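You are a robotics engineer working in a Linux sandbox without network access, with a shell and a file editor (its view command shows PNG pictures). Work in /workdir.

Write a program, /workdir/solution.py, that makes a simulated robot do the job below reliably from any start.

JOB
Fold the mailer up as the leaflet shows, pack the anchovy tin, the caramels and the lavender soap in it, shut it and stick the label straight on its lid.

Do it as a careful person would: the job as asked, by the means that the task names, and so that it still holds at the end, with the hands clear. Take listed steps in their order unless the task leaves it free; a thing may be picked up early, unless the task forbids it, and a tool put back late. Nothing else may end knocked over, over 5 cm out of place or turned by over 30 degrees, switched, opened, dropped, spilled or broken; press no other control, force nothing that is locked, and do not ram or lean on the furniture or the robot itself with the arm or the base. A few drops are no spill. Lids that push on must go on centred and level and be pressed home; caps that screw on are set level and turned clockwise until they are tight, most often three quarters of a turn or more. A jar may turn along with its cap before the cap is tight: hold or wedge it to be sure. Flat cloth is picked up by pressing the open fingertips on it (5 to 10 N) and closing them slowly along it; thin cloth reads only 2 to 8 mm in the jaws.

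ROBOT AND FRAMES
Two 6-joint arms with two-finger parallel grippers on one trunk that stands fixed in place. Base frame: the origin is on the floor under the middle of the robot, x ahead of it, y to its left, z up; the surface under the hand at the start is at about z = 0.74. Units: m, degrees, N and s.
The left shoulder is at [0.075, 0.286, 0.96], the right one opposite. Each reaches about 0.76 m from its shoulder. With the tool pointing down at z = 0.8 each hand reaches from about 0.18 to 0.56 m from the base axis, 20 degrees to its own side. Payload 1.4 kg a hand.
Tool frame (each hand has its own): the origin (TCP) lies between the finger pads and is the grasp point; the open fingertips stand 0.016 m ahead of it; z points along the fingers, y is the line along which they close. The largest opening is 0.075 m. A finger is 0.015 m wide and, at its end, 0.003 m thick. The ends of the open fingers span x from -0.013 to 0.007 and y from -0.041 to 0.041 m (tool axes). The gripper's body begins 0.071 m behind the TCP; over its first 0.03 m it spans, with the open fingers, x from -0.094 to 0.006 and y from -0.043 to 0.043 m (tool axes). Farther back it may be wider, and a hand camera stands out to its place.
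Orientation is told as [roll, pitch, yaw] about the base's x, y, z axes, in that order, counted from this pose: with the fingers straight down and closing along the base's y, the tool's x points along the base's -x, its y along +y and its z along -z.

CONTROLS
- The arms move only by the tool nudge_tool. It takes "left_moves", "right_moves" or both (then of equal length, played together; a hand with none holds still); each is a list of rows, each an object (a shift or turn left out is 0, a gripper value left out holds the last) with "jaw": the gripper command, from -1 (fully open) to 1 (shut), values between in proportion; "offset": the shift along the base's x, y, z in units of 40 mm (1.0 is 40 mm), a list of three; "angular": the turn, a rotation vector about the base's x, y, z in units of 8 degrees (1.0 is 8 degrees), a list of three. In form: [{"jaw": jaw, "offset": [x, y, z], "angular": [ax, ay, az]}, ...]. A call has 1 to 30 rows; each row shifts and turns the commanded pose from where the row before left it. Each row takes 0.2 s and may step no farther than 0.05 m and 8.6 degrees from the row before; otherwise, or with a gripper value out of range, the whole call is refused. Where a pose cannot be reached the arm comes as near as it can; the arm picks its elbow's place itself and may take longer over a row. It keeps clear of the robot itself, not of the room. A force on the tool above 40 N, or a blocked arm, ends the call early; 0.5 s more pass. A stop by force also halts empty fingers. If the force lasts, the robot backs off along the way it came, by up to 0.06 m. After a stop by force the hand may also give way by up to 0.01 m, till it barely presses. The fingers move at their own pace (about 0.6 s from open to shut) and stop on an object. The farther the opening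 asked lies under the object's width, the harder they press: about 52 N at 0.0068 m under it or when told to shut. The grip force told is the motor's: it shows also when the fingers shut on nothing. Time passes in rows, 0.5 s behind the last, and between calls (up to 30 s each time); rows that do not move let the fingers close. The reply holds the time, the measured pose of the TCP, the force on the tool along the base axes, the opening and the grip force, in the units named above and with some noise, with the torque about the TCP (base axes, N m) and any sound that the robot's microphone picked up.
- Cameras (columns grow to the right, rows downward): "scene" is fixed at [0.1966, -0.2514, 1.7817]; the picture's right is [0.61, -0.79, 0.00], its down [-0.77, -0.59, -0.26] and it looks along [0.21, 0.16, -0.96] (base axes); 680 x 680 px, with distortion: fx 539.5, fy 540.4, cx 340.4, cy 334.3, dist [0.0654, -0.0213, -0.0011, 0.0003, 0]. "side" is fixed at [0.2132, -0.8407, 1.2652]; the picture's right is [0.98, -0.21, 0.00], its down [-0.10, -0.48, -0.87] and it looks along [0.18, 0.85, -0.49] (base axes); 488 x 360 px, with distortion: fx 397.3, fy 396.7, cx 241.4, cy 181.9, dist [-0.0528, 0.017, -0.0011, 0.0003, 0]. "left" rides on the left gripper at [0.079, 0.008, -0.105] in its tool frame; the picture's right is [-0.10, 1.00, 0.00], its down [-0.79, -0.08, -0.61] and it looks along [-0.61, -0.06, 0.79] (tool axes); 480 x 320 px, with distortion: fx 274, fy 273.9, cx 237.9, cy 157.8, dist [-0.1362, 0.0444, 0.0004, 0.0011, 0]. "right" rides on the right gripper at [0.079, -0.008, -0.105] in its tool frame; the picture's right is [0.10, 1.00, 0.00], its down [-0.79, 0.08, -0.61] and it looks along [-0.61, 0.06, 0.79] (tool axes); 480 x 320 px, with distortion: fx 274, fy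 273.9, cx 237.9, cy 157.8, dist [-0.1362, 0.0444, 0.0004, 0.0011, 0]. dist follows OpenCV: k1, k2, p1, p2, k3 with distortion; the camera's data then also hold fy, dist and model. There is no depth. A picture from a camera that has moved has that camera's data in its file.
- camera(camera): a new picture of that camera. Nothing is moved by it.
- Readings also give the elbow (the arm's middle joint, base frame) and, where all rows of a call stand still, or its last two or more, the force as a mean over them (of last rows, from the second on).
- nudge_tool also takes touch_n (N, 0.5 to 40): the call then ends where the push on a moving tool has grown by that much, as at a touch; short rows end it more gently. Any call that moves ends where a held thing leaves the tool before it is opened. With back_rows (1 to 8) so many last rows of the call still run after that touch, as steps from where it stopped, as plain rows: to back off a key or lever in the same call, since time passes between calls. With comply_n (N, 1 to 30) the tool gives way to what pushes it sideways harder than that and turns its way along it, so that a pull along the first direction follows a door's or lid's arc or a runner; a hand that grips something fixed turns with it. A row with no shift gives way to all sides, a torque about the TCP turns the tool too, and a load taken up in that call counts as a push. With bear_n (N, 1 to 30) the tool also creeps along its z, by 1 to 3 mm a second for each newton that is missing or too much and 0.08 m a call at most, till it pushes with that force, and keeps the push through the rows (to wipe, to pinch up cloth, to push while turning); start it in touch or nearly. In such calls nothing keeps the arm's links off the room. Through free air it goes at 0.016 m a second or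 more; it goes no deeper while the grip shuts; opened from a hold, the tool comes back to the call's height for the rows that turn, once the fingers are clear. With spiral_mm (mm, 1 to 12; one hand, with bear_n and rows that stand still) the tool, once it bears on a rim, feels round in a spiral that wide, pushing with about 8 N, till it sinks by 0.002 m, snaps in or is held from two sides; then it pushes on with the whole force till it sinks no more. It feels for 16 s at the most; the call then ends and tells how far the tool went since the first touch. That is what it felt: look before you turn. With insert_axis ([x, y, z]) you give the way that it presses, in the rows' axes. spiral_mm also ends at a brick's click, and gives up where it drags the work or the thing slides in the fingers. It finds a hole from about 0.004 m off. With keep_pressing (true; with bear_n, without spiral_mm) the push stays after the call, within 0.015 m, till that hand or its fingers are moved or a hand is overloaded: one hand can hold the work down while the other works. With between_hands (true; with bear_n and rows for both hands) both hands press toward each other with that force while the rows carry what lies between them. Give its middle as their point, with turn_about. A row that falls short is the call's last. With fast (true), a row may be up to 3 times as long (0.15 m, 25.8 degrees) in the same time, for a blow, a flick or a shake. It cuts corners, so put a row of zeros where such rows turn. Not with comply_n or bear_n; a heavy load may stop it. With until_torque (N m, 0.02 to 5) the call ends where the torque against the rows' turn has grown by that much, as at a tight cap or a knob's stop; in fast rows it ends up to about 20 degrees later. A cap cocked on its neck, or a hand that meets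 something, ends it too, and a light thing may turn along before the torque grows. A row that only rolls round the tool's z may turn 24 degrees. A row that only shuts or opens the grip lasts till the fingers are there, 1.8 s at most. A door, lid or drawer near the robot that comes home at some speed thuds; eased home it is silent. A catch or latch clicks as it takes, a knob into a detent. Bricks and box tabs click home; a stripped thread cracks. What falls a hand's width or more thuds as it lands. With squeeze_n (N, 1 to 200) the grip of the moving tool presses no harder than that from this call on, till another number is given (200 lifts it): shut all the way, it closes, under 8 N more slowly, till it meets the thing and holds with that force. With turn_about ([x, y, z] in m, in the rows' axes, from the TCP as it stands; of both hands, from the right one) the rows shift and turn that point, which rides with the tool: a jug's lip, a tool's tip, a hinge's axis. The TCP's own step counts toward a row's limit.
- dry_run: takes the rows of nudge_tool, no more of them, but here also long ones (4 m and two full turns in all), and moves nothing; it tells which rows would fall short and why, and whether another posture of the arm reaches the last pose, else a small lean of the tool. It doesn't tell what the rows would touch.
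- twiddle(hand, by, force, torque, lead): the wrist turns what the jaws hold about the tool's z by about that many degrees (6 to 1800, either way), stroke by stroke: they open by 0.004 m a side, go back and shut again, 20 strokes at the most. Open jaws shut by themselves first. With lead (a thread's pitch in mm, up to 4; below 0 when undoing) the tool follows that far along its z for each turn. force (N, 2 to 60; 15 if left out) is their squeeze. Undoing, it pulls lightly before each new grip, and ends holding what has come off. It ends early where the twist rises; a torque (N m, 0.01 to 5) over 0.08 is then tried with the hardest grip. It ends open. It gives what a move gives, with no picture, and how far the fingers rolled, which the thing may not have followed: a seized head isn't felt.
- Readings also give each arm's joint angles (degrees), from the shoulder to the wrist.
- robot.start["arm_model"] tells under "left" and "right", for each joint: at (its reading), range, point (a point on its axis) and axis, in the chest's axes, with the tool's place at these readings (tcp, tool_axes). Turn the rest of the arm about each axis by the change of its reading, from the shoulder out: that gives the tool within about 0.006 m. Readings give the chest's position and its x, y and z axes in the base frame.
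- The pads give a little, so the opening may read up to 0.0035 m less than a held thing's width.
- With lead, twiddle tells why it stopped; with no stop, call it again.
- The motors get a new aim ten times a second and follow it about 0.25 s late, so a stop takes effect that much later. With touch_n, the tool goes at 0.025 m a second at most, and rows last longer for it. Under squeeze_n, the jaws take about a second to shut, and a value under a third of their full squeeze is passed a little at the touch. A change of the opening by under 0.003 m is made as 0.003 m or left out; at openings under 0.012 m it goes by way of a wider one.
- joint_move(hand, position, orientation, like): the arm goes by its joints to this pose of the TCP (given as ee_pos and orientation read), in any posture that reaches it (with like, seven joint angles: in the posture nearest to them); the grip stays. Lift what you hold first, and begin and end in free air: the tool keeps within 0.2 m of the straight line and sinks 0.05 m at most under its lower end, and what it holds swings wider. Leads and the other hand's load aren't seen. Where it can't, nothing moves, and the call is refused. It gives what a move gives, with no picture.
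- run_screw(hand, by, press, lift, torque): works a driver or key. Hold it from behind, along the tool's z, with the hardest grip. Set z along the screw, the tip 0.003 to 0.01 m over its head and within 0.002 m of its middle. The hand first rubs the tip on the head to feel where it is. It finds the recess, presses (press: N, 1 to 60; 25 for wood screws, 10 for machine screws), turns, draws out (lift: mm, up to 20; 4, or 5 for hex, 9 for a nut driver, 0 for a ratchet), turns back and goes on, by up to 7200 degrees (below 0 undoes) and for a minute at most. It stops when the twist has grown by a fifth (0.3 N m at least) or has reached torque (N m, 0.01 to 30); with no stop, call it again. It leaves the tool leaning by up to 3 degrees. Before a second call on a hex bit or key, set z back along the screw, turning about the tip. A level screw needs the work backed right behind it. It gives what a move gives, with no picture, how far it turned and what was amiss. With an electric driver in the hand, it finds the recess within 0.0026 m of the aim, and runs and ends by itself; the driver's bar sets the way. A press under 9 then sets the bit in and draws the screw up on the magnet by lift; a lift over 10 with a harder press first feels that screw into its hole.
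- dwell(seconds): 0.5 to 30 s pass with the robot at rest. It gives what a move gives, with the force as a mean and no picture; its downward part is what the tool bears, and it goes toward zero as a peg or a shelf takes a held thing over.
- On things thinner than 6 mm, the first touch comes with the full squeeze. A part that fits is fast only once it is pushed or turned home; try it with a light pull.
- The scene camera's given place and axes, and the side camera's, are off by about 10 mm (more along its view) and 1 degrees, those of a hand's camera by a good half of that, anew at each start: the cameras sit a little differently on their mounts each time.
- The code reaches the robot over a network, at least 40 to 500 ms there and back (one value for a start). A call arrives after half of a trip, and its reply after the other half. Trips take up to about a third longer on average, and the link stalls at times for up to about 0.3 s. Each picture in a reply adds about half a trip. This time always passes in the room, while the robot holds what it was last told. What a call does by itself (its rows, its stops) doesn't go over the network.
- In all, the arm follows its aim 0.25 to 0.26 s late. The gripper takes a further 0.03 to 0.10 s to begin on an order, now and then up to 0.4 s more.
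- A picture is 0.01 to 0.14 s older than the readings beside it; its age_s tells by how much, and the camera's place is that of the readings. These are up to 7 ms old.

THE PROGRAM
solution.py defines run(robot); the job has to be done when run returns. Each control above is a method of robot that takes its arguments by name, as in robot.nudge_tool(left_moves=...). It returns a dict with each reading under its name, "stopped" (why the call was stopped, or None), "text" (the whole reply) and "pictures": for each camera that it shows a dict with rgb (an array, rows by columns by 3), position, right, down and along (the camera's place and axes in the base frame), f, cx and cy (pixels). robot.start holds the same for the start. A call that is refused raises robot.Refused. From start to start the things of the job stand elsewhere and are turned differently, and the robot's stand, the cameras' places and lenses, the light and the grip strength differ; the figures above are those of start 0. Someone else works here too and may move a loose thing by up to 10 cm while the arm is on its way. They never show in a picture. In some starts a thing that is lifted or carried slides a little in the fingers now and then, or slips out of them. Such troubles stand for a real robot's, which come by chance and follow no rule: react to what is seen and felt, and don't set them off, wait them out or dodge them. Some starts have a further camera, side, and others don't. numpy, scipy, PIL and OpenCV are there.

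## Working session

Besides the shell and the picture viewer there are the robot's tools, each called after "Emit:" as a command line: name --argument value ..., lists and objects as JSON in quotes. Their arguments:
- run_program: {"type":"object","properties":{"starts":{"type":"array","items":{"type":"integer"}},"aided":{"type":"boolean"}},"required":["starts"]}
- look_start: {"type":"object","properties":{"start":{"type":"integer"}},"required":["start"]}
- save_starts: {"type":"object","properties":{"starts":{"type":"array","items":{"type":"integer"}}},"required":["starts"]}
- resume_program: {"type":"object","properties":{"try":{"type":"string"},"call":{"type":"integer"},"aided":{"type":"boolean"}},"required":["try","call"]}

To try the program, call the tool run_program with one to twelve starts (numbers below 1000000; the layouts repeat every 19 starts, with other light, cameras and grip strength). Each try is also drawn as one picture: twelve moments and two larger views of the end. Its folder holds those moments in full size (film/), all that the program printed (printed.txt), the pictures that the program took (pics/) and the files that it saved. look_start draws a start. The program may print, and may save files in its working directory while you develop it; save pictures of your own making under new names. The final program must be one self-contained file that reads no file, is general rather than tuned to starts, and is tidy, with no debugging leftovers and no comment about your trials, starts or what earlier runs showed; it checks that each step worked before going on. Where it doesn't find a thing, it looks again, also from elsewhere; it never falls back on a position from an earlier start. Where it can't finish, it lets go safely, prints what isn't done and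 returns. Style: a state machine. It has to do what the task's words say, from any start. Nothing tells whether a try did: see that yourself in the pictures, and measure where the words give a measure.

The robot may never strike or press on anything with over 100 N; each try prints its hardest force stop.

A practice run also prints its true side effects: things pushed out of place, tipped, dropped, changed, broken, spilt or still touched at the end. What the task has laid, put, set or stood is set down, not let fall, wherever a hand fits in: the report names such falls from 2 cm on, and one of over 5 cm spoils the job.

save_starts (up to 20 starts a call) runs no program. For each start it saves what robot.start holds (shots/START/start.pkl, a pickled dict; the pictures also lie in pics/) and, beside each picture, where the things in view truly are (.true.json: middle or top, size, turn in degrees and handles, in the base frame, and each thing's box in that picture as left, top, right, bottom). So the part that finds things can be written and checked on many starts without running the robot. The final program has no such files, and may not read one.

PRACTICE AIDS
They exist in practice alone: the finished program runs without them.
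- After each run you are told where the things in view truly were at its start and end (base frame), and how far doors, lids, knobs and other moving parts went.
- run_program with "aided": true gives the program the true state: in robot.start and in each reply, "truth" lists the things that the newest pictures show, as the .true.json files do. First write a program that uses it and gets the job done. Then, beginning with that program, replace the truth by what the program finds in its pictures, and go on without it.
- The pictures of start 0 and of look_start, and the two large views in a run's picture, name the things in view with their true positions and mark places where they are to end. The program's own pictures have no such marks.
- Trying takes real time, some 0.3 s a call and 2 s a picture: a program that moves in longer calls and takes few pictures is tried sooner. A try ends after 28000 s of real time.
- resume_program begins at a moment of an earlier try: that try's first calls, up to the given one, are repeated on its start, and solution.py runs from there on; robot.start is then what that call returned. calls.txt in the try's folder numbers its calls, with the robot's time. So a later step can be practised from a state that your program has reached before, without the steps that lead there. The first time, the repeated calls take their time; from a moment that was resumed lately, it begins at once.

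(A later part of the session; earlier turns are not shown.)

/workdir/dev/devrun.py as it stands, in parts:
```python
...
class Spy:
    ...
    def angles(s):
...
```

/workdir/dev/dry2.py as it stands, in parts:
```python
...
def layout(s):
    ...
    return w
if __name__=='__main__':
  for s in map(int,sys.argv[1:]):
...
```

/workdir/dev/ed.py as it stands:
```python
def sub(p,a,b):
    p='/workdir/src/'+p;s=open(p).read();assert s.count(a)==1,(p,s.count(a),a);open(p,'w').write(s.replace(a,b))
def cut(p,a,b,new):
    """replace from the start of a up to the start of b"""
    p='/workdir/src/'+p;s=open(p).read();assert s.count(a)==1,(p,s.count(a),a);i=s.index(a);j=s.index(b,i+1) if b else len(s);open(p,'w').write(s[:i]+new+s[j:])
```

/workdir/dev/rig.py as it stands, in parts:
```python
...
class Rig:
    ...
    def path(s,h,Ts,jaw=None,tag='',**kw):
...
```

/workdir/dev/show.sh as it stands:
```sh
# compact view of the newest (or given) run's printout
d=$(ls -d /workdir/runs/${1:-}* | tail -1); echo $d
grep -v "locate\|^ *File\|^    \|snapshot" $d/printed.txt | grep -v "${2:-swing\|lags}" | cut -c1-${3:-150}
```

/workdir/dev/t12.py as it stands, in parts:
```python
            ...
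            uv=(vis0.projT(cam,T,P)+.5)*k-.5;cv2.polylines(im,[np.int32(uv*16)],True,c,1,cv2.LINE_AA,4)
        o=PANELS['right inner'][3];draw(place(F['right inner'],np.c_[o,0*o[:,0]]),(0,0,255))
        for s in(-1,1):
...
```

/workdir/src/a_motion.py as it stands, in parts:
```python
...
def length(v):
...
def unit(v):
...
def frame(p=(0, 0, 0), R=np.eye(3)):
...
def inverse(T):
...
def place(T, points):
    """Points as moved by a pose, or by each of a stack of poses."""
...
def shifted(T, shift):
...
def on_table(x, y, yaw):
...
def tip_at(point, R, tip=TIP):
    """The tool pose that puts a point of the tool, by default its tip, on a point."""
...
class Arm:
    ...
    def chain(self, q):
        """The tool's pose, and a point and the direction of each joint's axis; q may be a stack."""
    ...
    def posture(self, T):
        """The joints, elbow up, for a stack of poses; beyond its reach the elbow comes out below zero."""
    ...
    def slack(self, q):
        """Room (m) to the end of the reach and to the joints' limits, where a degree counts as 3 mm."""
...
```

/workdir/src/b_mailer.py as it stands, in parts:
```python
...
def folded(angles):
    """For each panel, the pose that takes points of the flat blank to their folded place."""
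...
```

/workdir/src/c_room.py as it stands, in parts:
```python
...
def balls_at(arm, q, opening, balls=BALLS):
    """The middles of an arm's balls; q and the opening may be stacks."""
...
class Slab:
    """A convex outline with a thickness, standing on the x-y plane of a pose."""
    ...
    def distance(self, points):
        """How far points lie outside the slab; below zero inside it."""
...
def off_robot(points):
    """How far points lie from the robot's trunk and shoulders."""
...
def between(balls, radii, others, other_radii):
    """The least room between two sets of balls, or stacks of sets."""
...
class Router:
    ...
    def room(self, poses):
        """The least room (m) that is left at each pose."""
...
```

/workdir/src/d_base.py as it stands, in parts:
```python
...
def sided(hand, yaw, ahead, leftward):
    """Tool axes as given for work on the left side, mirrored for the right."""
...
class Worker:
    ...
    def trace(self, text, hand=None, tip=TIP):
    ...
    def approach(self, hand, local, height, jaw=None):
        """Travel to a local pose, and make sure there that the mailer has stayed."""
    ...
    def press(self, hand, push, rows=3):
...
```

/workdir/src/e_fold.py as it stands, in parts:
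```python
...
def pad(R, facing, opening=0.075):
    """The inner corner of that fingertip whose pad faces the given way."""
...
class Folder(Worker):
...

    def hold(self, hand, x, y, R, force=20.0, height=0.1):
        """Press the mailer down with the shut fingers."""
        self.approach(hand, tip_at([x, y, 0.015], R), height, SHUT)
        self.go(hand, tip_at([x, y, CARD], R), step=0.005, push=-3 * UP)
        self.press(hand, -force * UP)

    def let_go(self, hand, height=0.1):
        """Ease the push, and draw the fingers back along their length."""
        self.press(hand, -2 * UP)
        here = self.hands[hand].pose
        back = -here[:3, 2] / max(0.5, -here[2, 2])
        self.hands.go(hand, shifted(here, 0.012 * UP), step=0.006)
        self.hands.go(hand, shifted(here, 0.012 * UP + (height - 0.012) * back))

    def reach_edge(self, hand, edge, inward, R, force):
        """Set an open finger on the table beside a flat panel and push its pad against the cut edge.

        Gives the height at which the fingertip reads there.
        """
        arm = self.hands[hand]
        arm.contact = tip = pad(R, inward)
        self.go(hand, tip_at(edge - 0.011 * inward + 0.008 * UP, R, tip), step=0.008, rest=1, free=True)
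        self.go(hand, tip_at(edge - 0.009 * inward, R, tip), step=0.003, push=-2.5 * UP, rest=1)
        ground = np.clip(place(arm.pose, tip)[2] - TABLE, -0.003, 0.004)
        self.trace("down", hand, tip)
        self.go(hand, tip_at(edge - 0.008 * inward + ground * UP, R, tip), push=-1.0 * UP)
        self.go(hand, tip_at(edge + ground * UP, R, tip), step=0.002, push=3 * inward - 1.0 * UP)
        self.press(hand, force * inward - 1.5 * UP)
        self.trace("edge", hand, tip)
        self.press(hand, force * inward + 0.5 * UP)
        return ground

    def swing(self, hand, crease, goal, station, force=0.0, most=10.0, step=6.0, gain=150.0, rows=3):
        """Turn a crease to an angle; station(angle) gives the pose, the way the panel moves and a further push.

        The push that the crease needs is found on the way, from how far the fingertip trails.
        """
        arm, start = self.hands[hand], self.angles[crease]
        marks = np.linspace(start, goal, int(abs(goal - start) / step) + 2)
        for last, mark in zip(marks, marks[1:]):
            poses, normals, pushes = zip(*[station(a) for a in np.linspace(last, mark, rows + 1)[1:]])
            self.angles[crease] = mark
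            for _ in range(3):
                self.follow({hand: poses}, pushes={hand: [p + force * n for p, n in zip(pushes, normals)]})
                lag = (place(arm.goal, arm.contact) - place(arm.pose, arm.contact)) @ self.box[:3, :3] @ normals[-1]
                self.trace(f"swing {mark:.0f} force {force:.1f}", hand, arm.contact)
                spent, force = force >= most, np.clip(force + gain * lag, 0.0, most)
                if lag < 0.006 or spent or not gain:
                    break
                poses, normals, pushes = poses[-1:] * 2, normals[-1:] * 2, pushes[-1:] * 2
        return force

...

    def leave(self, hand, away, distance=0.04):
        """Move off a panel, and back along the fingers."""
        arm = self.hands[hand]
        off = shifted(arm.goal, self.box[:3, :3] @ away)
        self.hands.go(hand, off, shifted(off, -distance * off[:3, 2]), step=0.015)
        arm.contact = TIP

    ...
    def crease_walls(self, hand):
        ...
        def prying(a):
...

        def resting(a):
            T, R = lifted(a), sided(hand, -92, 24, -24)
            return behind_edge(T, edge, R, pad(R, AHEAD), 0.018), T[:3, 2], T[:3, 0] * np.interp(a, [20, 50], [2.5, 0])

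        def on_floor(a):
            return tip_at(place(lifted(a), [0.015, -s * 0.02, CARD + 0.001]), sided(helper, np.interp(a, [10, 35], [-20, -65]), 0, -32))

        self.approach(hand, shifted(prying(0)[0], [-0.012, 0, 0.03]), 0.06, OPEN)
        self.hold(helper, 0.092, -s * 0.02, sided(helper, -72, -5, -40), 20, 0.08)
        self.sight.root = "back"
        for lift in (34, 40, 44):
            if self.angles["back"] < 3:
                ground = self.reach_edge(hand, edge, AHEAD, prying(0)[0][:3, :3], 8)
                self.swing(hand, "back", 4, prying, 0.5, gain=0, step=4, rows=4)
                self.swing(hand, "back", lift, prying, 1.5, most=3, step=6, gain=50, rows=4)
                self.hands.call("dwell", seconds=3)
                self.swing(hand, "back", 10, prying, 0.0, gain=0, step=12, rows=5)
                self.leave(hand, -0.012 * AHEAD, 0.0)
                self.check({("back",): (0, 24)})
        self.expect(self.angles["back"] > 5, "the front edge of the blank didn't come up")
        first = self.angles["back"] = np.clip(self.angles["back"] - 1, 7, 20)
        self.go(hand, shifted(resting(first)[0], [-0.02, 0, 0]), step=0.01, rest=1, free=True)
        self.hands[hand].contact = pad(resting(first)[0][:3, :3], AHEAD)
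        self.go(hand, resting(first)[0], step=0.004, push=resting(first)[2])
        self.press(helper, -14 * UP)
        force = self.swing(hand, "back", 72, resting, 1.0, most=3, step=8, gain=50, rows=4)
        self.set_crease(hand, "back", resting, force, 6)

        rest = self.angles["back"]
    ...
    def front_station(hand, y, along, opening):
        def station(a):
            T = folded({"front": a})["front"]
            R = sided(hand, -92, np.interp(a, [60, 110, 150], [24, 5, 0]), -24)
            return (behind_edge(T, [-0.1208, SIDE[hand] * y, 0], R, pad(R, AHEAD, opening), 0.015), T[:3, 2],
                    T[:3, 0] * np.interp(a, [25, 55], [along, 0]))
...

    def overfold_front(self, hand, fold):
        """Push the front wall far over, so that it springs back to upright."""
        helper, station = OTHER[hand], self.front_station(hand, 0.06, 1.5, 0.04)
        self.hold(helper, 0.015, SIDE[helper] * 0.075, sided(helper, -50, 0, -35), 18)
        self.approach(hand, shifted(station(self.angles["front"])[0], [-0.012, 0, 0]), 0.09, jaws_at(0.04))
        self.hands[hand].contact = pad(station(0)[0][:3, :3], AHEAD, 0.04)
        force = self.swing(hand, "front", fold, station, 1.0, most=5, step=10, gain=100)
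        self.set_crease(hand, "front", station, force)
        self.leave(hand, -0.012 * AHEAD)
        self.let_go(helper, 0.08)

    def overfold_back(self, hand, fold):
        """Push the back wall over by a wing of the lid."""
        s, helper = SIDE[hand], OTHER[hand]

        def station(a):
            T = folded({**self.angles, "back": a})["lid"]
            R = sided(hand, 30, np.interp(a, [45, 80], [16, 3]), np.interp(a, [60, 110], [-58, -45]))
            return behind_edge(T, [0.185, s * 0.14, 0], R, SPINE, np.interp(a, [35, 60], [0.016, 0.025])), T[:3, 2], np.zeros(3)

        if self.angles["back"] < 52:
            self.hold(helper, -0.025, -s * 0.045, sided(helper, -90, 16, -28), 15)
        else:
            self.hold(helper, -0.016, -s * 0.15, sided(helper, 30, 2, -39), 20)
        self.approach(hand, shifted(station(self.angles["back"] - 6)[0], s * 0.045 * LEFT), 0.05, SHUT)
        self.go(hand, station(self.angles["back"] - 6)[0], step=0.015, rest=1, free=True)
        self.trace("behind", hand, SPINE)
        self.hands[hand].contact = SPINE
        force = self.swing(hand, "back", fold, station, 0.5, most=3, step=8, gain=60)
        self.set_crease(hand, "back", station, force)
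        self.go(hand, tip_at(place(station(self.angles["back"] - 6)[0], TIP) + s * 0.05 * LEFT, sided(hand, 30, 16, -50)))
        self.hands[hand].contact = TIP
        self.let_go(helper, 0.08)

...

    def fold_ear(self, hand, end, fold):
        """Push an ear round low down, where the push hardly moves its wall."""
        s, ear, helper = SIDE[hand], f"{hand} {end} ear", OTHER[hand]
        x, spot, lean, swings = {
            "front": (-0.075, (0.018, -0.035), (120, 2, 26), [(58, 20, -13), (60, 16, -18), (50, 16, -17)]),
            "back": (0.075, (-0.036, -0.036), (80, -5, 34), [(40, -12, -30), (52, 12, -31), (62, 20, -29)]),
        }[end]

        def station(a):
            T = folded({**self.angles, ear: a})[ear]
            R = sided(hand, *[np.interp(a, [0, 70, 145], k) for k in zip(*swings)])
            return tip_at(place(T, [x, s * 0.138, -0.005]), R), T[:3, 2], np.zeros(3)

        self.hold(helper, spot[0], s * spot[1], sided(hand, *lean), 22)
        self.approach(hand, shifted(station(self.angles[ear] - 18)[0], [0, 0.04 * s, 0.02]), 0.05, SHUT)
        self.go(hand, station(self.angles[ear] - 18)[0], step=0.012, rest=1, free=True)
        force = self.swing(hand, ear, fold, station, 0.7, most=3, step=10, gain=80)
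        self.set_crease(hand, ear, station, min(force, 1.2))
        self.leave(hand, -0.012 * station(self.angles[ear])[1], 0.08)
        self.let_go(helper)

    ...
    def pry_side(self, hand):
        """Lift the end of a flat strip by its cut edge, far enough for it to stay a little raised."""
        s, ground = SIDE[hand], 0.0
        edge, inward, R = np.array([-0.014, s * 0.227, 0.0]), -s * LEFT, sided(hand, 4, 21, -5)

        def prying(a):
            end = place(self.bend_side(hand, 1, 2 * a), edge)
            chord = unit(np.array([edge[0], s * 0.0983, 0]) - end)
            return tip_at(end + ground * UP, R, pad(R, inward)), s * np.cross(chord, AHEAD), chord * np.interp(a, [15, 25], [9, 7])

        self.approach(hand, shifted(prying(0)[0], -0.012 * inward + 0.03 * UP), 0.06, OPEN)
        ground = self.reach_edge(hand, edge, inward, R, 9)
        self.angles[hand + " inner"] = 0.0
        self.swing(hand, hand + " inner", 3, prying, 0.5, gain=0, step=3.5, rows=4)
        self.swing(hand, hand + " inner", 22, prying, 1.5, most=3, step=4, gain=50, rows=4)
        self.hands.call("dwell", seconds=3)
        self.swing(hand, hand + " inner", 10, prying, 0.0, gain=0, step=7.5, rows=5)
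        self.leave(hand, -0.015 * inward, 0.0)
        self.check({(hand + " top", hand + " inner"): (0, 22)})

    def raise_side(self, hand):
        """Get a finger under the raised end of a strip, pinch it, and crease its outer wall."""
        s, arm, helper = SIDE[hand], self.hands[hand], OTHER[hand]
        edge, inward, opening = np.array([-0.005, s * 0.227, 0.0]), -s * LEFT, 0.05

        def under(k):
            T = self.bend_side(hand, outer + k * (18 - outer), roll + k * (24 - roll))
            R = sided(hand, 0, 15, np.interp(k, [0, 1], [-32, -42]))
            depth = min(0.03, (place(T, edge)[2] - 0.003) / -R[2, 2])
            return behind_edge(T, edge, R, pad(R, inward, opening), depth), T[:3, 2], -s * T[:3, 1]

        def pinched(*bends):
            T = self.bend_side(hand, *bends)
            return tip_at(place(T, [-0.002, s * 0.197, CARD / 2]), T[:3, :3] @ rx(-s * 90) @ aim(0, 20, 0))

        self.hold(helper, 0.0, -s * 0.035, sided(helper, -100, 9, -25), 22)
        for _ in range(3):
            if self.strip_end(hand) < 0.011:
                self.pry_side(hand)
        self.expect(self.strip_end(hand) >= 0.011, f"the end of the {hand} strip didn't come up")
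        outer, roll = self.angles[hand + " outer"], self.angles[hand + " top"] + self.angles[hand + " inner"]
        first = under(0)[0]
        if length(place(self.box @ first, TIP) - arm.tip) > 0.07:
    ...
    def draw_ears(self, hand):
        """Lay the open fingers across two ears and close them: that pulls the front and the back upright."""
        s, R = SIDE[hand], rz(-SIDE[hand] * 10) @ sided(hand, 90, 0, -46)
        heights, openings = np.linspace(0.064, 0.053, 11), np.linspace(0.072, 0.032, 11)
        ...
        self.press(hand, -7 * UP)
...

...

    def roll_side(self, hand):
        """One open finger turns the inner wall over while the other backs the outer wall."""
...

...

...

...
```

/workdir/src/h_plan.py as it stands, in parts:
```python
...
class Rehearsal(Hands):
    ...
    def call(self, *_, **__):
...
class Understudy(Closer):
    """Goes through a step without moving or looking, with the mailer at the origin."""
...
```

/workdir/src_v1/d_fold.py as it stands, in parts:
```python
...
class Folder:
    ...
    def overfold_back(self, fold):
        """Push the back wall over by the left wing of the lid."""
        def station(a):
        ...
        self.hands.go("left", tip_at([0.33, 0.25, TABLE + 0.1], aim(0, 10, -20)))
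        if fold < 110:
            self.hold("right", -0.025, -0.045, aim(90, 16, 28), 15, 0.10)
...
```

View /workdir/runs/074_start5/film.png

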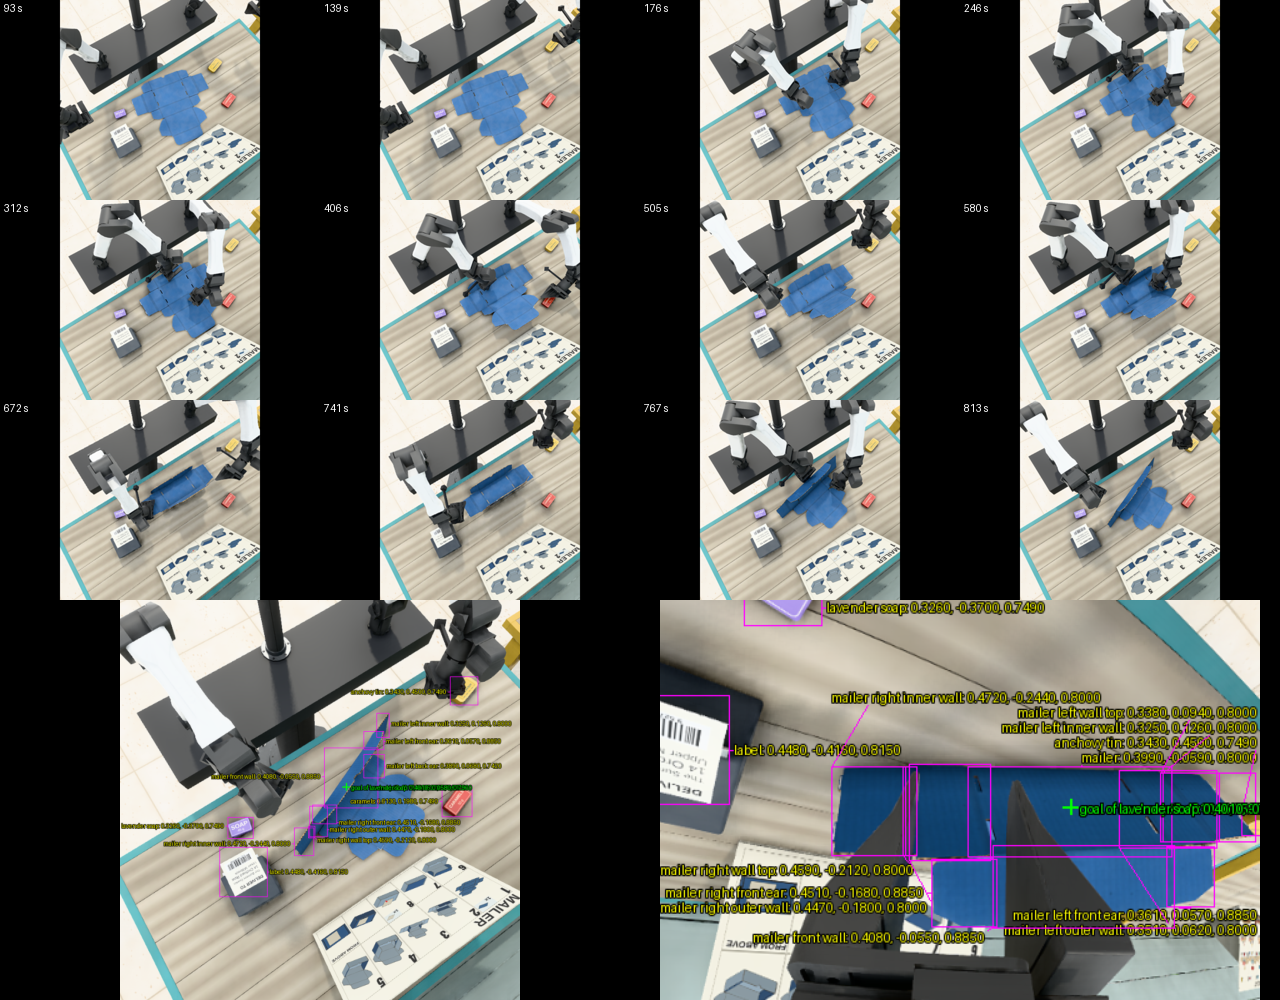

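```bash
cd /workdir; for d in runs/0[2-6]*; do echo -n "$(basename $d): "; grep -o "BW=[0-9]*?* .*" $d/printed.txt 2>/dev/null | tail -1 | cut -c1-150; echo; done | grep BW | tail -32; bash dev/show.sh 074 "lags" 130 | sed -n '/crease the front/,/raise the back/p' | grep -v "scan\|rooms" | head -60
```

```text
023_start5: BW=3 LLW=8 L=1 | 378 -11 741 y-7 t0
029_start5: BW=7 FW=2 LOW=1 ROW=1 | 378 -11 748 y-7 t7
031_start5: BW=4 | 377 -11 742 y-7 t0
032_start5: BW=53? FW=80? LBE=-1 LFE=-1? LLW=2 L=2? RBE=-1 RFE=-1 | 381 -12 742 y-6 t0
033_start5: BW=72? FW=75? LBE=81? LFE=84 RBE=83 RFE=85 | 381 -12 741 y-6 t0
034_start5: BW=72 FW=75 LBE=81 LFE=84 RBE=83 RFE=85 RIW=18 | 381 -11 741 y-6 t0
035_start5: BW=72 FW=75 LBE=81 LFE=84 RBE=83? RFE=85 RIW=58 ROW=15 | 382 -11 741 y-6 t0
036_start5: BW=74 FW=75 LBE=81 LFE=84 RBE=89 RFE=89 RIW=114 ROW=90 RWT=23 | 382 -11 741 y-6 t0
037_start5: BW=47 FW=147 LFE=-27 LLW=4? RFE=-27 | 382 -12 741 y-6 t0
038_start5: BW=72? FW=86? LBE=75 LFE=79 RBE=89 RFE=90 RIW=113 ROW=90 RWT=30 | 381 -11 741 y-6 t0
039_start5: BW=47? FW=82 LLW=4 | 382 -13 741 y-6 t0
040_start5: BW=84 FW=87 LBE=82 LFE=83 RBE=89 RFE=89 RIW=75 ROW=89 RWT=89 | 381 -11 741 y-6 t0
041_start5: BW=84 FW=87 LBE=82 LFE=84 RBE=90 RFE=90 RIW=109 ROW=90 RWT=70 | 382 -11 741 y-6 t0
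042_start5: BW=78 FW=80 LBE=81? LFE=84 RBE=83 RFE=85 RIW=62 ROW=52 RWT=49 | 383 -7 741 y-6 t0
043_start5: BW=78 FW=80 LBE=81? LFE=84 RBE=83 RFE=85 RIW=64 ROW=52 RWT=49 | 382 -10 741 y-6 t0
045_start5: BW=84 FW=86 LBE=81 LFE=84 RBE=90 RFE=90 RIW=109 ROW=90 RWT=70 []
046_start5: BW=78 FW=80 LBE=81 LFE=84 RBE=83 RFE=85 RIW=63 ROW=52 RWT=50 []
049_start5: BW=88 FW=88 LBE=81? LFE=82 RBE=89? RFE=90 RIW=99 ROW=90 RWT=80 | 380 -11 741 y-7 t0
050_start5: BW=88 FW=88 LBE=81? LFE=82 LIW=39 LWT=21 RBE=89? RFE=90 RIW=99 ROW=90 RWT=80 | 379 -11 741 y-7 t0
051_start5: BW=88 FW=88 LBE=90 LFE=90 LIW=119 LOW=90 LWT=60 L=3 RBE=89? RFE=90? RIW=89 ROW=90? RWT=91? | 481 42 801 y81 t81
052_start5: BW=87 FW=87 LBE=90 LFE=90 LIW=109 LOW=90 LWT=70 RBE=89? RFE=90 RIW=88 ROW=90 RWT=91 | 380 -12 741 y-7 t0
054_start5: BW=89 FW=89 LBE=89 LFE=90 LIW=99 LOW=90 LWT=81 RBE=90 RFE=90 RIW=87 ROW=90 RWT=92 | 
055_start5: BW=89 FW=89 LBE=89 LFE=90 LIW=99 LOW=90 LWT=81 RBE=90 RFE=90 RIW=87 ROW=90 RWT=92 | 380 -11 741 y-7 t0
056_start5: BW=89 FW=89 LBE=89 LFE=90 LIW=99 LOW=90 LWT=81 RBE=90 RFE=90 RIW=87 ROW=90 RWT=92 | 380 -11 741 y-7 t0
057_start5: BW=89 FW=89 LBE=89 LFE=90 LIW=99 LOW=90 LWT=81 RBE=90 RFE=90 RIW=87 ROW=90 RWT=92 | 380 -11 741 y-7 t0
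058_start5: BW=89 FW=89 LBE=89 LFE=90 LIW=86 LOW=90 LWT=93 RBE=90 RFE=90 RIW=87 ROW=90 RWT=92 | 380 -12 741 y-7 t0
059_start5: BW=90 FW=90 LBE=89 LFE=90 LIW=86 LOW=90 LWT=93 L=15 RBE=90 RFE=90 RIW=87 RLW=88 ROW=90 RWT=92 TF=122 | 
060_start5: BW=91 FW=90 LBE=89 LFE=90 LIW=86 LLW=92 LOW=90 LWT=93 L=11 RBE=90 RFE=90 RIW=87 RLW=67 ROW=90 RWT=92 TF=41 | 
061_start5: BW=91 FW=90 LBE=89 LFE=90 LIW=86 LLW=91 LOW=90 LWT=93 L=48 RBE=90 RFE=90 RIW=87 RLW=92 ROW=90 RWT=92 TF=41 | 449 -18 741 y-4 t0
062_start5: BW=91 FW=89 LBE=89 LFE=90 LIW=86 LLW=91 LOW=90 LWT=93 L=68 RBE=90 RFE=90 RIW=87 RLW=92 ROW=90 RWT=92 TF=104 | 
063_start5: BW=91 FW=91 LBE=90 LFE=90 LIW=86 LLW=91 LOW=90 LWT=93 L=59 RBE=90 RFE=90 RIW=87 RLW=92 ROW=90 RWT=92 TF=33 | 
064_start5: BW=91 FW=89 LBE=90 LFE=90 LIW=86 LLW=91 LOW=90 LWT=93 L=91 RBE=90 RFE=90 RIW=87 RLW=92 ROW=90 RWT=92 TF=88 | 
  [127] == crease the front and back walls ('right',)
  [132] SEE mailer  377 -3 y-3.0 err -7 7 1.0 0.3s
  [137] SEE mailer  377 -4 y-2.9 err -7 6 1.1 0.2s
  [141] down r [-132.   -37.3    1. ] miss [ 2.2  1.3 -1. ] felt [ 0.3  0.1 -3.1]
  [144] edge r [-117.8  -31.4    2.2] miss [-3.  -4.6 -1.2] felt [ 7.8 -0.3 -1.7]
  [146] swing 2 force 0.5 r [-117.2  -31.5    4.2] miss [-3.5 -4.5  3.1] felt [ 7.7 -0.5  2.2]
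  [147] swing 4 force 0.5 r [-117.   -32.     9.1] miss [-3.5 -4.   4.5] felt [ 7.6 -0.7  3.2]
  [148] swing 9 force 1.5 r [-115.3  -32.1   25.3] miss [-3.5 -3.9  3.9] felt [ 7.6 -0.7  3.3]
  [149] swing 14 force 1.7 r [-112.7  -32.4   39.8] miss [-3.1 -3.6  4.8] felt [ 7.7 -0.6  3.1]
  [150] swing 19 force 1.9 r [-60.  -19.9  69.2] miss [-51.5 -16.1  -9.5] felt [ 0.4 -0.3  0.8]
  [151] swing 24 force 0.6 r [-57.2 -21.6  76.5] miss [-48.6 -14.4  -2.2] felt [-0.7 -0.8  1.8]
  [152] swing 29 force 0.0 r [-53.1 -25.2  87.2] miss [-45.8 -10.8   1.2] felt [-0.9 -0.4  1. ]
  [153] swing 34 force 0.0 r [-47.4 -26.2  98.6] miss [-43.5  -9.8   3.2] felt [-1.  -0.4  0.4]
  [155] swing 26 force 0.0 r [-57.6 -27.2  81.3] miss [-45.6  -8.8  -1.3] felt [-0.5 -0.   0.7]
  [156] swing 18 force 0.0 r [-62.7 -23.5  65.6] miss [-49.7 -12.5  -8.9] felt [ 0.1  0.4 -2.1]
  [157] swing 10 force 0.0 r [-65.  -21.   43.9] miss [-53.3 -15.  -11.7] felt [ 0.1  0.5 -1.8]
  [161] SEE mailer  377 -5 y-2.5 err -7 5 1.5 0.2s
  [161] SEE mailer  377 -5 y-2.5 err -7 5 1.5 0.2s
  [163] down r [-131.1  -38.1    1. ] miss [ 1.3  2.1 -1. ] felt [ 0.2  0.4 -3.4]
  [166] edge r [-117.9  -31.7    2.4] miss [-2.9 -4.3 -1.4] felt [ 7.9 -0.1 -2.2]
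  [168] swing 4 force 0.5 r [-117.4  -31.2    8.5] miss [-3.  -4.8  5. ] felt [ 7.7 -0.7  3.5]
  [169] swing 9 force 1.5 r [-115.6  -31.4   25.5] miss [-3.1 -4.6  4. ] felt [ 7.8 -0.6  2.9]
  [170] swing 14 force 1.7 r [-62.4 -17.4  54.9] miss [-53.2 -18.6  -9.6] felt [ 0.2 -0.5  1.8]
  [171] swing 19 force 0.6 r [-61.4 -18.6  65.3] miss [-49.6 -17.4  -4.5] felt [-0.3 -1.   1.5]
  [172] swing 25 force 0.0 r [-57.  -23.3  77.5] miss [-48.1 -12.7  -1.6] felt [-0.9 -0.6  1.2]
  [173] swing 30 force 0.0 r [-51.8 -26.6  88.6] miss [-46.1  -9.4   1.6] felt [-1.2 -0.4  1.6]
  [174] swing 35 force 0.0 r [-45.8 -27.3 100.4] miss [-43.5  -8.7   3.6] felt [-1.2 -0.4  1. ]
  [175] swing 40 force 0.0 r [-38.4 -28.3 113.1] miss [-41.2  -7.7   3.8] felt [-1.2 -0.4  0.1]
  [177] swing 30 force 0.0 r [-54.8 -30.6  88.4] miss [-42.6  -5.4   2.6] felt [-0.6  0.1  2. ]
  [178] swing 20 force 0.0 r [-62.4 -25.1  69.9] miss [-48.  -10.9  -7.4] felt [ 0.   0.4 -1.9]
  [179] swing 10 force 0.0 r [-66.7 -22.4  43.5] miss [-51.6 -13.6 -11.3] felt [ 0.4  0.7 -2.4]
  [183] SEE mailer  377 -5 y-2.4 err -8 6 0.6 0.2s
  [183] SEE mailer  377 -5 y-2.4 err -8 6 0.6 0.2s
  [185] down r [-129.4  -40.2    1.2] miss [-0.4  4.2 -1.2] felt [-0.2  0.8 -3.7]
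  [188] edge r [-118.   -35.5    0.9] miss [-2.8 -0.5  0.3] felt [ 7.7  0.3 -1.6]
  [190] swing 4 force 0.5 r [-117.2  -35.2    8.1] miss [-3.2 -0.8  5.7] felt [ 7.5 -0.2  3.6]
  [191] swing 10 force 1.5 r [-115.5  -35.4   27.3] miss [-3.  -0.6  4.3] felt [7.7 0.1 2.3]
  [192] swing 15 force 1.7 r [-112.1  -35.8   44.7] miss [-2.6 -0.2  4.4] felt [ 7.6 -0.1  2.4]
  [193] swing 21 force 1.9 r [-106.9  -36.3   61.3] miss [-2.3  0.3  4.9] felt [ 7.6 -0.1  1.9]
  [194] swing 27 force 2.1 r [-100.2  -36.5   77.6] miss [-1.8  0.5  5. ] felt [7.6 0.  1.1]
  [195] swing 33 force 2.2 r [-91.8 -36.8  93.5] miss [-1.5  0.8  4.7] felt [7.5 0.1 0.2]
  [196] swing 38 force 2.4 r [-80.8 -37.  109.6] miss [-2.2  1.   3.3] felt [ 7.4  0.3 -1.7]
  [197] swing 44 force 2.5 r [-66.3 -37.4 127. ] miss [-5.   1.4 -0.4] felt [ 6.7  0.6 -4.1]
  [199] swing 33 force 0.0 r [-90.5 -38.   95.3] miss [-2.7  2.   3.2] felt [ 6.3  0.4 -3.1]
  [200] swing 21 force 0.0 r [-103.6  -38.    68. ] miss [-5.4  2.  -1.2] felt [ 6.9  0.9 -4.5]
  [201] swing 10 force 0.0 r [-113.   -37.8   34.4] miss [-5.3  1.8 -1.9] felt [ 7.2  0.9 -3.1]
  [205] SEE mailer  379 -6 y-1.9 err -8 5 1.1 B=11(11) 0.2s
  [205] SEE mailer  379 -6 y-1.9 err -8 5 1.1 0.2s
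  [209] swing 18 force 1.0 r [-96.7 -19.4  47.7] miss [-8.5 -9.5 -6.5] felt [ 1.8 -0.6 -0.7]
  [210] swing 26 force 0.6 r [-86.2 -20.2  69.2] miss [-10.1  -8.7  -5.6] felt [ 0.4 -0.9 -0.4]
  [211] swing 34 force 0.1 r [-77.8 -23.2  86.6] miss [-6.7 -5.7 -1.9] felt [-0.  -0.6 -0.2]
  [212] swing 41 force 0.0 r [-68.5 -25.4 102.4] miss [-1.5 -3.5  1.5] felt [-0.1 -0.7  0.5]
  [213] swing 49 force 0.0 r [-54.7 -26.2 119. ] miss [ 1.6 -2.7  2.1] felt [ 0.3 -0.5  0.5]
  [214] swing 57 force 0.1 r [-37.6 -26.6 133.2] miss [ 3.6 -2.3  2.7] felt [ 0.3 -0.6  0.6]
  [215] swing 64 force 0.4 r [-15.1 -26.4 146.8] miss [ 2.  -2.5  1.1] felt [ 0.6 -0.4  0.2]
  [216] swing 72 force 0.5 r [  4.8 -26.3 155.3] miss [ 2.4 -2.5  1. ] felt [ 0.9 -0.3  0. ]
  [217] held r [  5.8 -26.2 155.7] miss [ 1.4 -2.6  0.6] felt [ 0.9 -0.2 -0. ]
  [223] tipped r [-114.4  -32.5    2.2] miss [1.6 3.6 1.6] felt [-0.   0.2  0.5]
  [224] pressed r [-112.3  -32.1    5. ] miss [0.7 2.  3.8] felt [ 2.8 -0.4  2.3]
  [225] swing 24 force 2.5 r [-111.7  -32.3    8.4] miss [1.5 2.2 4.5] felt [ 3.4 -0.2  2.8]
```

```bash
cd /workdir/dev; cat > clr.py <<'E'
"""Clearance of a rehearsed step: arms (without the fingers' ends) against panels, and arm against arm."""
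from dry2 import *
class Rec(Rehearsal):
    def __init__(s,w): super().__init__(w);s.rec=[]
    def follow(s,paths,jaws=None,rest=0,pushes=None,**k):
        super().follow(paths,jaws,rest,pushes)
        s.rec.append(({h:(s[h].goal,s[h].opening) for h in s.stops},s.worker.panels(),dict(s.worker.angles)))
def clear(w,angles,moves,way,station=on_table(.38,0,0),cls=None,skip=-0.02,verbose=True):
    w.angles={**dict.fromkeys(CREASES,0.0),**angles};u=(cls or Understudy)(w);u.hands=Rec(u);getattr(u,moves)(*way)
    sh=station@inverse(HOME);out={}
    def put(k,v,i):
        if k not in out or v<out[k][0]: out[k]=(v,i)
    for i,(st,panels,ang) in enumerate(u.hands.rec):
        B={}
        for h,(T,o) in st.items():
            q=w.hands[h].posture(sh@T);B[h]=b=balls_at(w.hands[h],q,o);put(h[0]+' slack',w.hands[h].slack(q),i);put(h[0]+' robot',(off_robot(b)-RADII).min(),i)
            m=~((BALLS[:,5]!=0)&(BALLS[:,3]>skip))
            for n,P in panels.items():
                if abs(P[2,2]-1)+abs(P[2,3])>0.003: put(h[0]+' '+n,(Slab(station@P,PANELS[n][3],CARD).distance(b[m])-RADII[m]).min(),i)
        if len(B)==2: put('arms',between(B['left'],RADII,B['right'],RADII),i)
    if verbose: print(moves,way,' '.join(f"{k}:{v*1e3:.0f}@{i}" for k,(v,i) in sorted(out.items(),key=lambda t:t[1][0]) if v<0.016),'/',len(u.hands.rec))
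    return out
if __name__=='__main__':
    w=layout(5)
    clear(w,{'front':41,'back':33},'overfold_back',('left',100))
    clear(w,{'front':41,'back':53},'overfold_back',('left',150))
    clear(w,{'front':41,'back':53},'overfold_front',('right',150))
    clear(w,{'front':41,'back':88,'left wing':15},'overfold_front',('right',150))
    A={'front':86,'back':86,'left wing':15}
    for h,e in (("right", "front"), ("left", "front"), ("right", "back"), ("left", "back")):
        clear(w,A,'fold_ear',(h,e,142));A[f'{h} {e} ear']=85
    clear(w,A,'raise_side',('right',));clear(w,A,'raise_side',('left',))
    A.update({'right outer':50,'right top':10,'right inner':10});clear(w,A,'roll_side',('right',))
    A.update({'left outer':50,'left top':10,'left inner':10});clear(w,A,'roll_side',('left',))
E
python clr.py
```

```text
overfold_back ('left', 100) r tuck:4@13 l left wing:11@10 / 19
overfold_back ('left', 150) l left wing:11@8 / 23
overfold_front ('right', 150) l front:13@14 l left front ear:15@14 / 20
overfold_front ('right', 150) l left wing:-25@1 r tuck:-21@14 l lid:-12@1 l back:1@1 l tuck:4@0 l left back ear:6@1 r lid:7@14 l front:13@14 l left front ear:15@14 / 20
fold_ear ('right', 'front', 142) l tuck:-20@1 r right front ear:-2@19 l left wing:2@0 r front:6@19 l lid:11@1 / 25
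fold_ear ('left', 'front', 142) r tuck:-20@1 l left front ear:-2@19 r right wing:1@0 l front:6@19 r lid:11@1 / 25
fold_ear ('right', 'back', 142) l tuck:-23@1 l lid:5@1 r right wing:6@19 r right front ear:8@17 l front:11@1 l left front ear:13@1 r right back ear:15@5 l left wing:15@1 / 25
fold_ear ('left', 'back', 142) r tuck:-23@1 l left wing:-6@19 r lid:6@1 l left front ear:8@17 r front:11@1 r right front ear:13@1 l left back ear:15@5 r right wing:16@1 / 25
raise_side ('right',) r tuck:8@26 r right inner:8@26 l tuck:13@1 r right wing:13@14 / 32
raise_side ('left',) l left wing:0@15 l tuck:8@26 l left inner:8@24 r tuck:13@1 / 32
roll_side ('right',) r right inner:-12@11 l left wing:-11@0 r right top:1@15 r right outer:3@15 r right front ear:6@14 r right wing:10@18 / 24
roll_side ('left',) r right inner:-13@23 l left inner:-12@11 l left wing:-3@18 r right wing:-2@0 r right top:-1@3 l left top:1@15 l left outer:3@15 r right outer:4@3 l left front ear:6@14 / 24
```

```bash
cd /workdir/dev; cat > o_hold2.py <<'E'
from clr import *
w=layout(5)
def best(angles_list,moves,way,helper,xs,ys,stations,maxlean=40,n=6000,label=''):
    hand=OTHER[helper];s=SIDE[helper];rng=np.random.default_rng(0);recs=[]
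    for A in angles_list:
        w.angles={**dict.fromkeys(CREASES,0.0),**A};u=Understudy(w);u.hands=Rec(u);getattr(u,moves)(*way);recs.append(u.hands.rec)
    def ev(V,detail=False):
        P=np.array([tip_at([v[0],s*v[1],CARD],sided(helper,*v[2:])) for v in V]);R={}
        def put(k,v): R[k]=np.minimum(R.get(k,1),v)
        for si,st in enumerate(stations):
            a=w.hands[helper];q=a.posture(st@P);b=balls_at(a,q,0.0);put('slack',a.slack(q)+0.0);
            T,o,ax=a.chain(q);led=q+(np.cross(ax,place(st@P,TIP)[:,None]-o)*[0,0,-20]).sum(-1)/STIFFNESS;bl=balls_at(a,led,0.0)
            put('led',(a.room(led)+4)*0.003);put('robot',(off_robot(bl)-RADII).min(-1))
            up=balls_at(a,a.posture(st@frame(0.02*UP)@P),0.0)
            for rec in recs:
                for i,(hs,panels,ang) in enumerate(rec):
                    if i%3 and i!=len(rec)-1: continue
                    for nme,Pn in panels.items():
                        if (abs(Pn[2,2]-1)+abs(Pn[2,3])>0.003) and (i==0 or np.abs(Pn-rec[0][1][nme]).max()>1e-3) :
                            S_=Slab(st@Pn,PANELS[nme][3],CARD);put(nme,(S_.distance(b)-RADII).min(-1)+(0.004 if i else 0))
                            if i==0: put(nme,(S_.distance(up)-RADII).min(-1))
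                    if hand in hs and rec is recs[0]:
                        ob=balls_at(w.hands[hand],w.hands[hand].posture(st@inverse(HOME)@hs[hand][0]),hs[hand][1]);m=RADII>0.01
                        put('arms',between(b[:,m],RADII[m],ob[m],RADII[m]))
        lean=np.degrees(np.arccos(-P[:,2,2]))
        sc=np.min(list(R.values()),0)-0.0008*np.maximum(lean-maxlean,0)
        if detail: return ' '.join(f'{k}:{v[0]*1e3:.0f}' for k,v in sorted(R.items(),key=lambda t:t[1][0])[:6])+f' lean {lean[0]:.0f}'
        return sc
    lo=np.array([xs[0],ys[0],-150,-10,-45]);hi=np.array([xs[1],ys[1],150,40,10])
    V=rng.uniform(lo,hi,(1200,5));sc=np.concatenate([ev(p) for p in np.array_split(V,6)]);res=[]
    for a,b in ((-150,-50),(-50,50),(50,150)):
        m=(V[:,2]>a)&(V[:,2]<b);E=V[m][np.argsort(-sc[m])[:8]]
        for k in range(6):
            C=np.vstack([E,np.clip(np.repeat(E,15,0)+rng.normal(0,1,(120,5))*(hi-lo)*0.07*0.7**k,lo,hi)]);c=ev(C);E=C[np.argsort(-c)[:8]]
        print(label,np.round(E[0,:2]*1e3),np.round(E[0,2:]),ev(E[:1],True),flush=True)
if __name__=='__main__':
    St=[on_table(.38,0,0),on_table(.395,0.02,3)]
    k=sys.argv[1]
    if k=='a':
        best([{'front':41,'back':b,'left wing':10} for b in (90,82)],'overfold_front',('right',150),'left',(-0.01,0.04),(0.03,0.085),St,label='front')
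        best([{'front':f,'back':b,'left wing':10} for f,b in ((90,90),(82,82))],'fold_ear',('right','front',142),'left',(-0.04,0.04),(0.0,0.085),St,label='fear')
    else:
        best([{'front':f,'back':b,'left wing':10,'left front ear':85,'right front ear':85} for f,b in ((90,90),(82,82))],'fold_ear',('right','back',142),'left',(-0.04,0.04),(0.0,0.075),St,label='bear')
        best([{'front':f,'back':b,'left wing':10,**{f'{h} {e} ear':85 for h in HANDS for e in ('front','back')}} for f,b in ((90,90),(82,82))],'raise_side',('right',),'left',(-0.04,0.04),(-0.02,0.075),St,label='side')
E
export OMP_NUM_THREADS=1 OPENBLAS_NUM_THREADS=1; time (python o_hold2.py a > /tmp/a.txt 2>&1 & python o_hold2.py b >/tmp/b.txt 2>&1; wait); cat /tmp/a.txt /tmp/b.txt
```

```text
front [34. 82.] [-107.   20.  -34.] left wing:13 tuck:13 left front ear:13 front:13 back:21 left back ear:22 lean 39
front [34. 85.] [ 69.  24. -32.] left wing:12 left front ear:12 left back ear:13 back:20 front:27 lid:35 lean 40
front [18. 85.] [ 92.   5. -42.] left wing:19 left front ear:19 left back ear:20 slack:25 lid:29 tuck:32 lean 43
fear [38. 15.] [-99.  24. -21.] front:16 tuck:16 back:18 arms:19 left wing:19 lid:22 lean 32
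fear [ 6. 43.] [-6. 32.  5.] lid:13 robot:13 tuck:13 front:16 arms:26 left wing:28 lean 33
fear [-16.  85.] [ 90.  -5. -39.] left front ear:23 left wing:24 left back ear:31 lid:37 front:38 tuck:38 lean 39
bear [40. 46.] [-97.  26. -14.] front:15 tuck:16 back:16 arms:22 lid:23 left front ear:24 lean 30
bear [ 7. 37.] [-6. 33.  5.] robot:13 lid:13 tuck:15 front:15 arms:18 back:30 lean 34
bear [10. 40.] [10. 36. 10.] front:14 arms:14 robot:14 lid:15 tuck:16 back:32 lean 37
side [40. 32.] [-98.  25. -27.] front:15 tuck:16 back:16 left front ear:16 lid:21 left wing:26 lean 37
side [11. -8.] [ 3. 37.  7.] front:15 lid:16 robot:17 arms:17 tuck:20 back:32 lean 37
side [ 11. -17.] [ 3. 37.  4.] lid:16 front:16 robot:16 tuck:20 arms:20 right wing:32 lean 37
real	0m10.315s
user	0m17.613s
sys	0m1.301s
```

```bash
cd /workdir/dev; cat > /tmp/e1.py <<'E'
import sys;sys.path.insert(0,'/workdir/dev')
from ed import *
# holds
cut('e_fold.py','    def hold(self','    def let_go','''    def hold(self, hand, x, y, R, force=20.0, height=0.1, raised=0.0):
        """Press the mailer down with the shut fingers, at a spot that may be raised by so much till then."""
        self.approach(hand, tip_at([x, y, 0.015 + raised], R), height, SHUT)
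        self.go(hand, tip_at([x, y, CARD], R), step=0.005, push=-3 * UP)
        self.press(hand, -force * UP)

    def hold_strip(self, hand):
        self.hold(hand, -0.008, SIDE[hand] * 0.142, sided(hand, 30, 4, -33), 22)

''')
cut('e_fold.py','        arm = self.hands[hand]\n        arm.contact = tip = pad(R, inward)','    def swing','''        arm = self.hands[hand]
        arm.contact = tip = pad(R, inward)
        for down in (3.0, 4.5, 6.0):
            self.go(hand, tip_at(edge - 0.011 * inward + 0.008 * UP, R, tip), step=0.008, rest=1, free=True)
            self.go(hand, tip_at(edge - 0.008 * inward, R, tip), step=0.003, push=-3 * UP, rest=1)
            ground = np.clip(place(arm.pose, tip)[2] - TABLE, -0.004, 0.005)
            self.trace("down", hand, tip)
            self.go(hand, tip_at(edge + ground * UP, R, tip), step=0.002, push=(2 + down / 2) * inward - down * UP)
            self.press(hand, force * inward - down * UP)
            self.trace("edge", hand, tip)
            if place(arm.pose, tip)[2] - TABLE < ground + 0.0006:
                break
            self.press(hand, -1.0 * UP)
        self.press(hand, force * inward + 0.5 * UP)
        return ground

''')
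sub('e_fold.py','''                lag = (place(arm.goal, arm.contact) - place(arm.pose, arm.contact)) @ self.box[:3, :3] @ normals[-1]
                self.trace(f"swing {mark:.0f} force {force:.1f}", hand, arm.contact)
''','''                miss = (place(arm.goal, arm.contact) - place(arm.pose, arm.contact)) @ self.box[:3, :3]
                self.trace(f"swing {mark:.0f} force {force:.1f}", hand, arm.contact)
                if length(pushes[-1]) > 5 and miss @ unit(pushes[-1]) < -0.022:
                    return None
                lag = miss @ normals[-1]
''')
sub('e_fold.py','''        The push that the crease needs is found on the way, from how far the fingertip trails.
''','''        The push that the crease needs is found on the way, from how far the fingertip trails, and is given
        back; None tells that the finger has slipped off the edge against which it pushed.
''')
sub('e_fold.py','''    def leave(self, hand''','''    def pry(self, hand, crease, station, lift, step):
        """Lift a flat panel by the grip of a pad on its cut edge, so far that it stays a little raised."""
        self.swing(hand, crease, step / 2, station, 0.5, gain=0, rows=4)
        if self.swing(hand, crease, lift, station, 1.5, most=3, step=step, gain=50, rows=4) is not None:
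            self.hands.call("dwell", seconds=3)
            self.swing(hand, crease, 10, station, 0.0, gain=0, step=2 * step, rows=5)

    def leave(self, hand''')
sub('e_fold.py','''                self.swing(hand, "back", 4, prying, 0.5, gain=0, step=4, rows=4)
                self.swing(hand, "back", lift, prying, 1.5, most=3, step=6, gain=50, rows=4)
                self.hands.call("dwell", seconds=3)
                self.swing(hand, "back", 10, prying, 0.0, gain=0, step=12, rows=5)
''','''                self.pry(hand, "back", prying, lift, 7)
''')
sub('e_fold.py','for lift in (34, 40, 44):','for lift in (38, 42, 44):')
sub('e_fold.py','''        self.swing(hand, hand + " inner", 3, prying, 0.5, gain=0, step=3.5, rows=4)
        self.swing(hand, hand + " inner", 22, prying, 1.5, most=3, step=4, gain=50, rows=4)
        self.hands.call("dwell", seconds=3)
        self.swing(hand, hand + " inner", 10, prying, 0.0, gain=0, step=7.5, rows=5)
''','''        self.pry(hand, hand + " inner", prying, 22, 4.5)
''')
sub('e_fold.py','''        self.approach(hand, shifted(prying(0)[0], [-0.012, 0, 0.03]), 0.06, OPEN)
        self.hold(helper, 0.092, -s * 0.02, sided(helper, -72, -5, -40), 20, 0.08)
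''','''        bent = self.angles["back"]
        self.approach(hand, shifted(prying(0)[0] if bent < 3 else resting(bent)[0], [-0.012 - 0.0003 * bent, 0, 0.03]), 0.06, OPEN)
        self.hold(helper, 0.092, -s * 0.02, sided(helper, -72, -5, -40), 20, 0.08, 0.0008 * bent * (self.sight.root == "floor"))
''')
sub('e_fold.py','np.clip(self.angles["back"] - 1, 7, 20)','max(self.angles["back"] - 1, 7)')
sub('e_fold.py','''        self.hold(helper, 0.015, SIDE[helper] * 0.075, sided(helper, -50, 0, -35), 18)
''','''        self.hold(helper, 0.018, SIDE[helper] * 0.083, sided(helper, 90, 5, -40), 18)
''')
sub('e_fold.py','np.interp(a, [35, 60], [0.016, 0.025])','np.interp(a, [35, 60, 102, 130], [0.016, 0.025, 0.03, 0.08])')
sub('e_fold.py','"""Push the back wall over by a wing of the lid."""','"""Push the back wall over by a wing of the lid, and farther on by the foot of the lid."""')
sub('e_fold.py','''        if self.angles["back"] < 52:''','''        if fold < 110:''')
sub('e_fold.py','''            self.hold(helper, -0.016, -s * 0.15, sided(helper, 30, 2, -39), 20)
''','''            self.hold_strip(helper)
''')
sub('e_fold.py','station, 0.5, most=3, step=8, gain=60)','station, 0.5, most=5, step=8, gain=80)')
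cut('e_fold.py','        x, spot, lean, swings = {','        def station(a):\n            T = folded({**self.angles, ear','''        x, swings = {"front": (-0.075, [(58, 20, -13), (60, 16, -18), (50, 16, -17)]),
                     "back": (0.075, [(40, -12, -30), (52, 12, -31), (62, 20, -29)])}[end]

''')
sub('e_fold.py','self.hold(helper, spot[0], s * spot[1], sided(hand, *lean), 22)','self.hold_strip(helper)')
sub('e_fold.py','self.hold(helper, 0.0, -s * 0.035, sided(helper, -100, 9, -25), 22)','self.hold(helper, 0.025, -s * 0.032, sided(helper, -98, 20, -27), 24)')
sub('e_fold.py','rz(-SIDE[hand] * 10) @ sided(hand, 90, 0, -46)','rz(-SIDE[hand] * 20) @ sided(hand, 90, 0, -46)')
E
python /tmp/e1.py; cat > t40.py <<'E'
from clr import *
w=layout(5)
clear(w,{'front':41,'back':33},'overfold_back',('left',100))
clear(w,{'front':41,'back':48},'overfold_back',('left',150))
clear(w,{'front':85,'back':78},'overfold_back',('left',150))
clear(w,{'front':41,'back':87,'left wing':5},'overfold_front',('right',152))
A={'front':86,'back':87,'left wing':5}
for h,e in (("right", "front"), ("left", "front"), ("right", "back"), ("left", "back")):
    clear(w,A,'fold_ear',(h,e,142));A[f'{h} {e} ear']=85
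clear(w,A,'raise_side',('right',));clear(w,A,'raise_side',('left',))
A.update({'right outer':50,'right top':10,'right inner':10});clear(w,A,'roll_side',('right',))
A.update({'left outer':50,'left top':10,'left inner':10});clear(w,A,'roll_side',('left',))
E
python t40.py
```

```text
overfold_back ('left', 100) r tuck:4@13 l left wing:8@12 / 19
overfold_back ('left', 150) l left wing:5@12 / 23
overfold_back ('left', 150) l left wing:5@9 / 20
overfold_front ('right', 152) r tuck:-19@15 r lid:8@15 l left front ear:10@15 / 21
fold_ear ('right', 'front', 142) r right front ear:-2@19 r front:6@19 / 25
fold_ear ('left', 'front', 142) l left front ear:-2@19 l front:6@19 / 25
fold_ear ('right', 'back', 142) r right wing:4@19 r right front ear:7@17 r right back ear:16@5 / 25
fold_ear ('left', 'back', 142) l left wing:-0@19 l left front ear:7@17 l left back ear:15@5 / 25
raise_side ('right',) r tuck:4@25 r right inner:8@25 r right wing:11@13 l front:15@1 r lid:15@25 / 31
raise_side ('left',) l tuck:4@25 l left wing:6@13 l left inner:8@23 r front:15@1 l lid:15@25 / 31
roll_side ('right',) l left wing:-13@0 r right inner:-12@11 r right top:1@15 r right outer:3@15 r right front ear:6@14 r right wing:8@18 r tuck:13@14 l left back ear:14@3 l lid:15@1 r lid:16@14 / 24
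roll_side ('left',) r right inner:-15@3 l left inner:-12@11 r right wing:-11@1 r right top:-3@3 l left top:1@15 l left outer:3@15 r right outer:3@3 l left wing:3@18 l left front ear:6@14 l tuck:13@14 r right back ear:14@3 r lid:15@1 l lid:16@14 / 24
```

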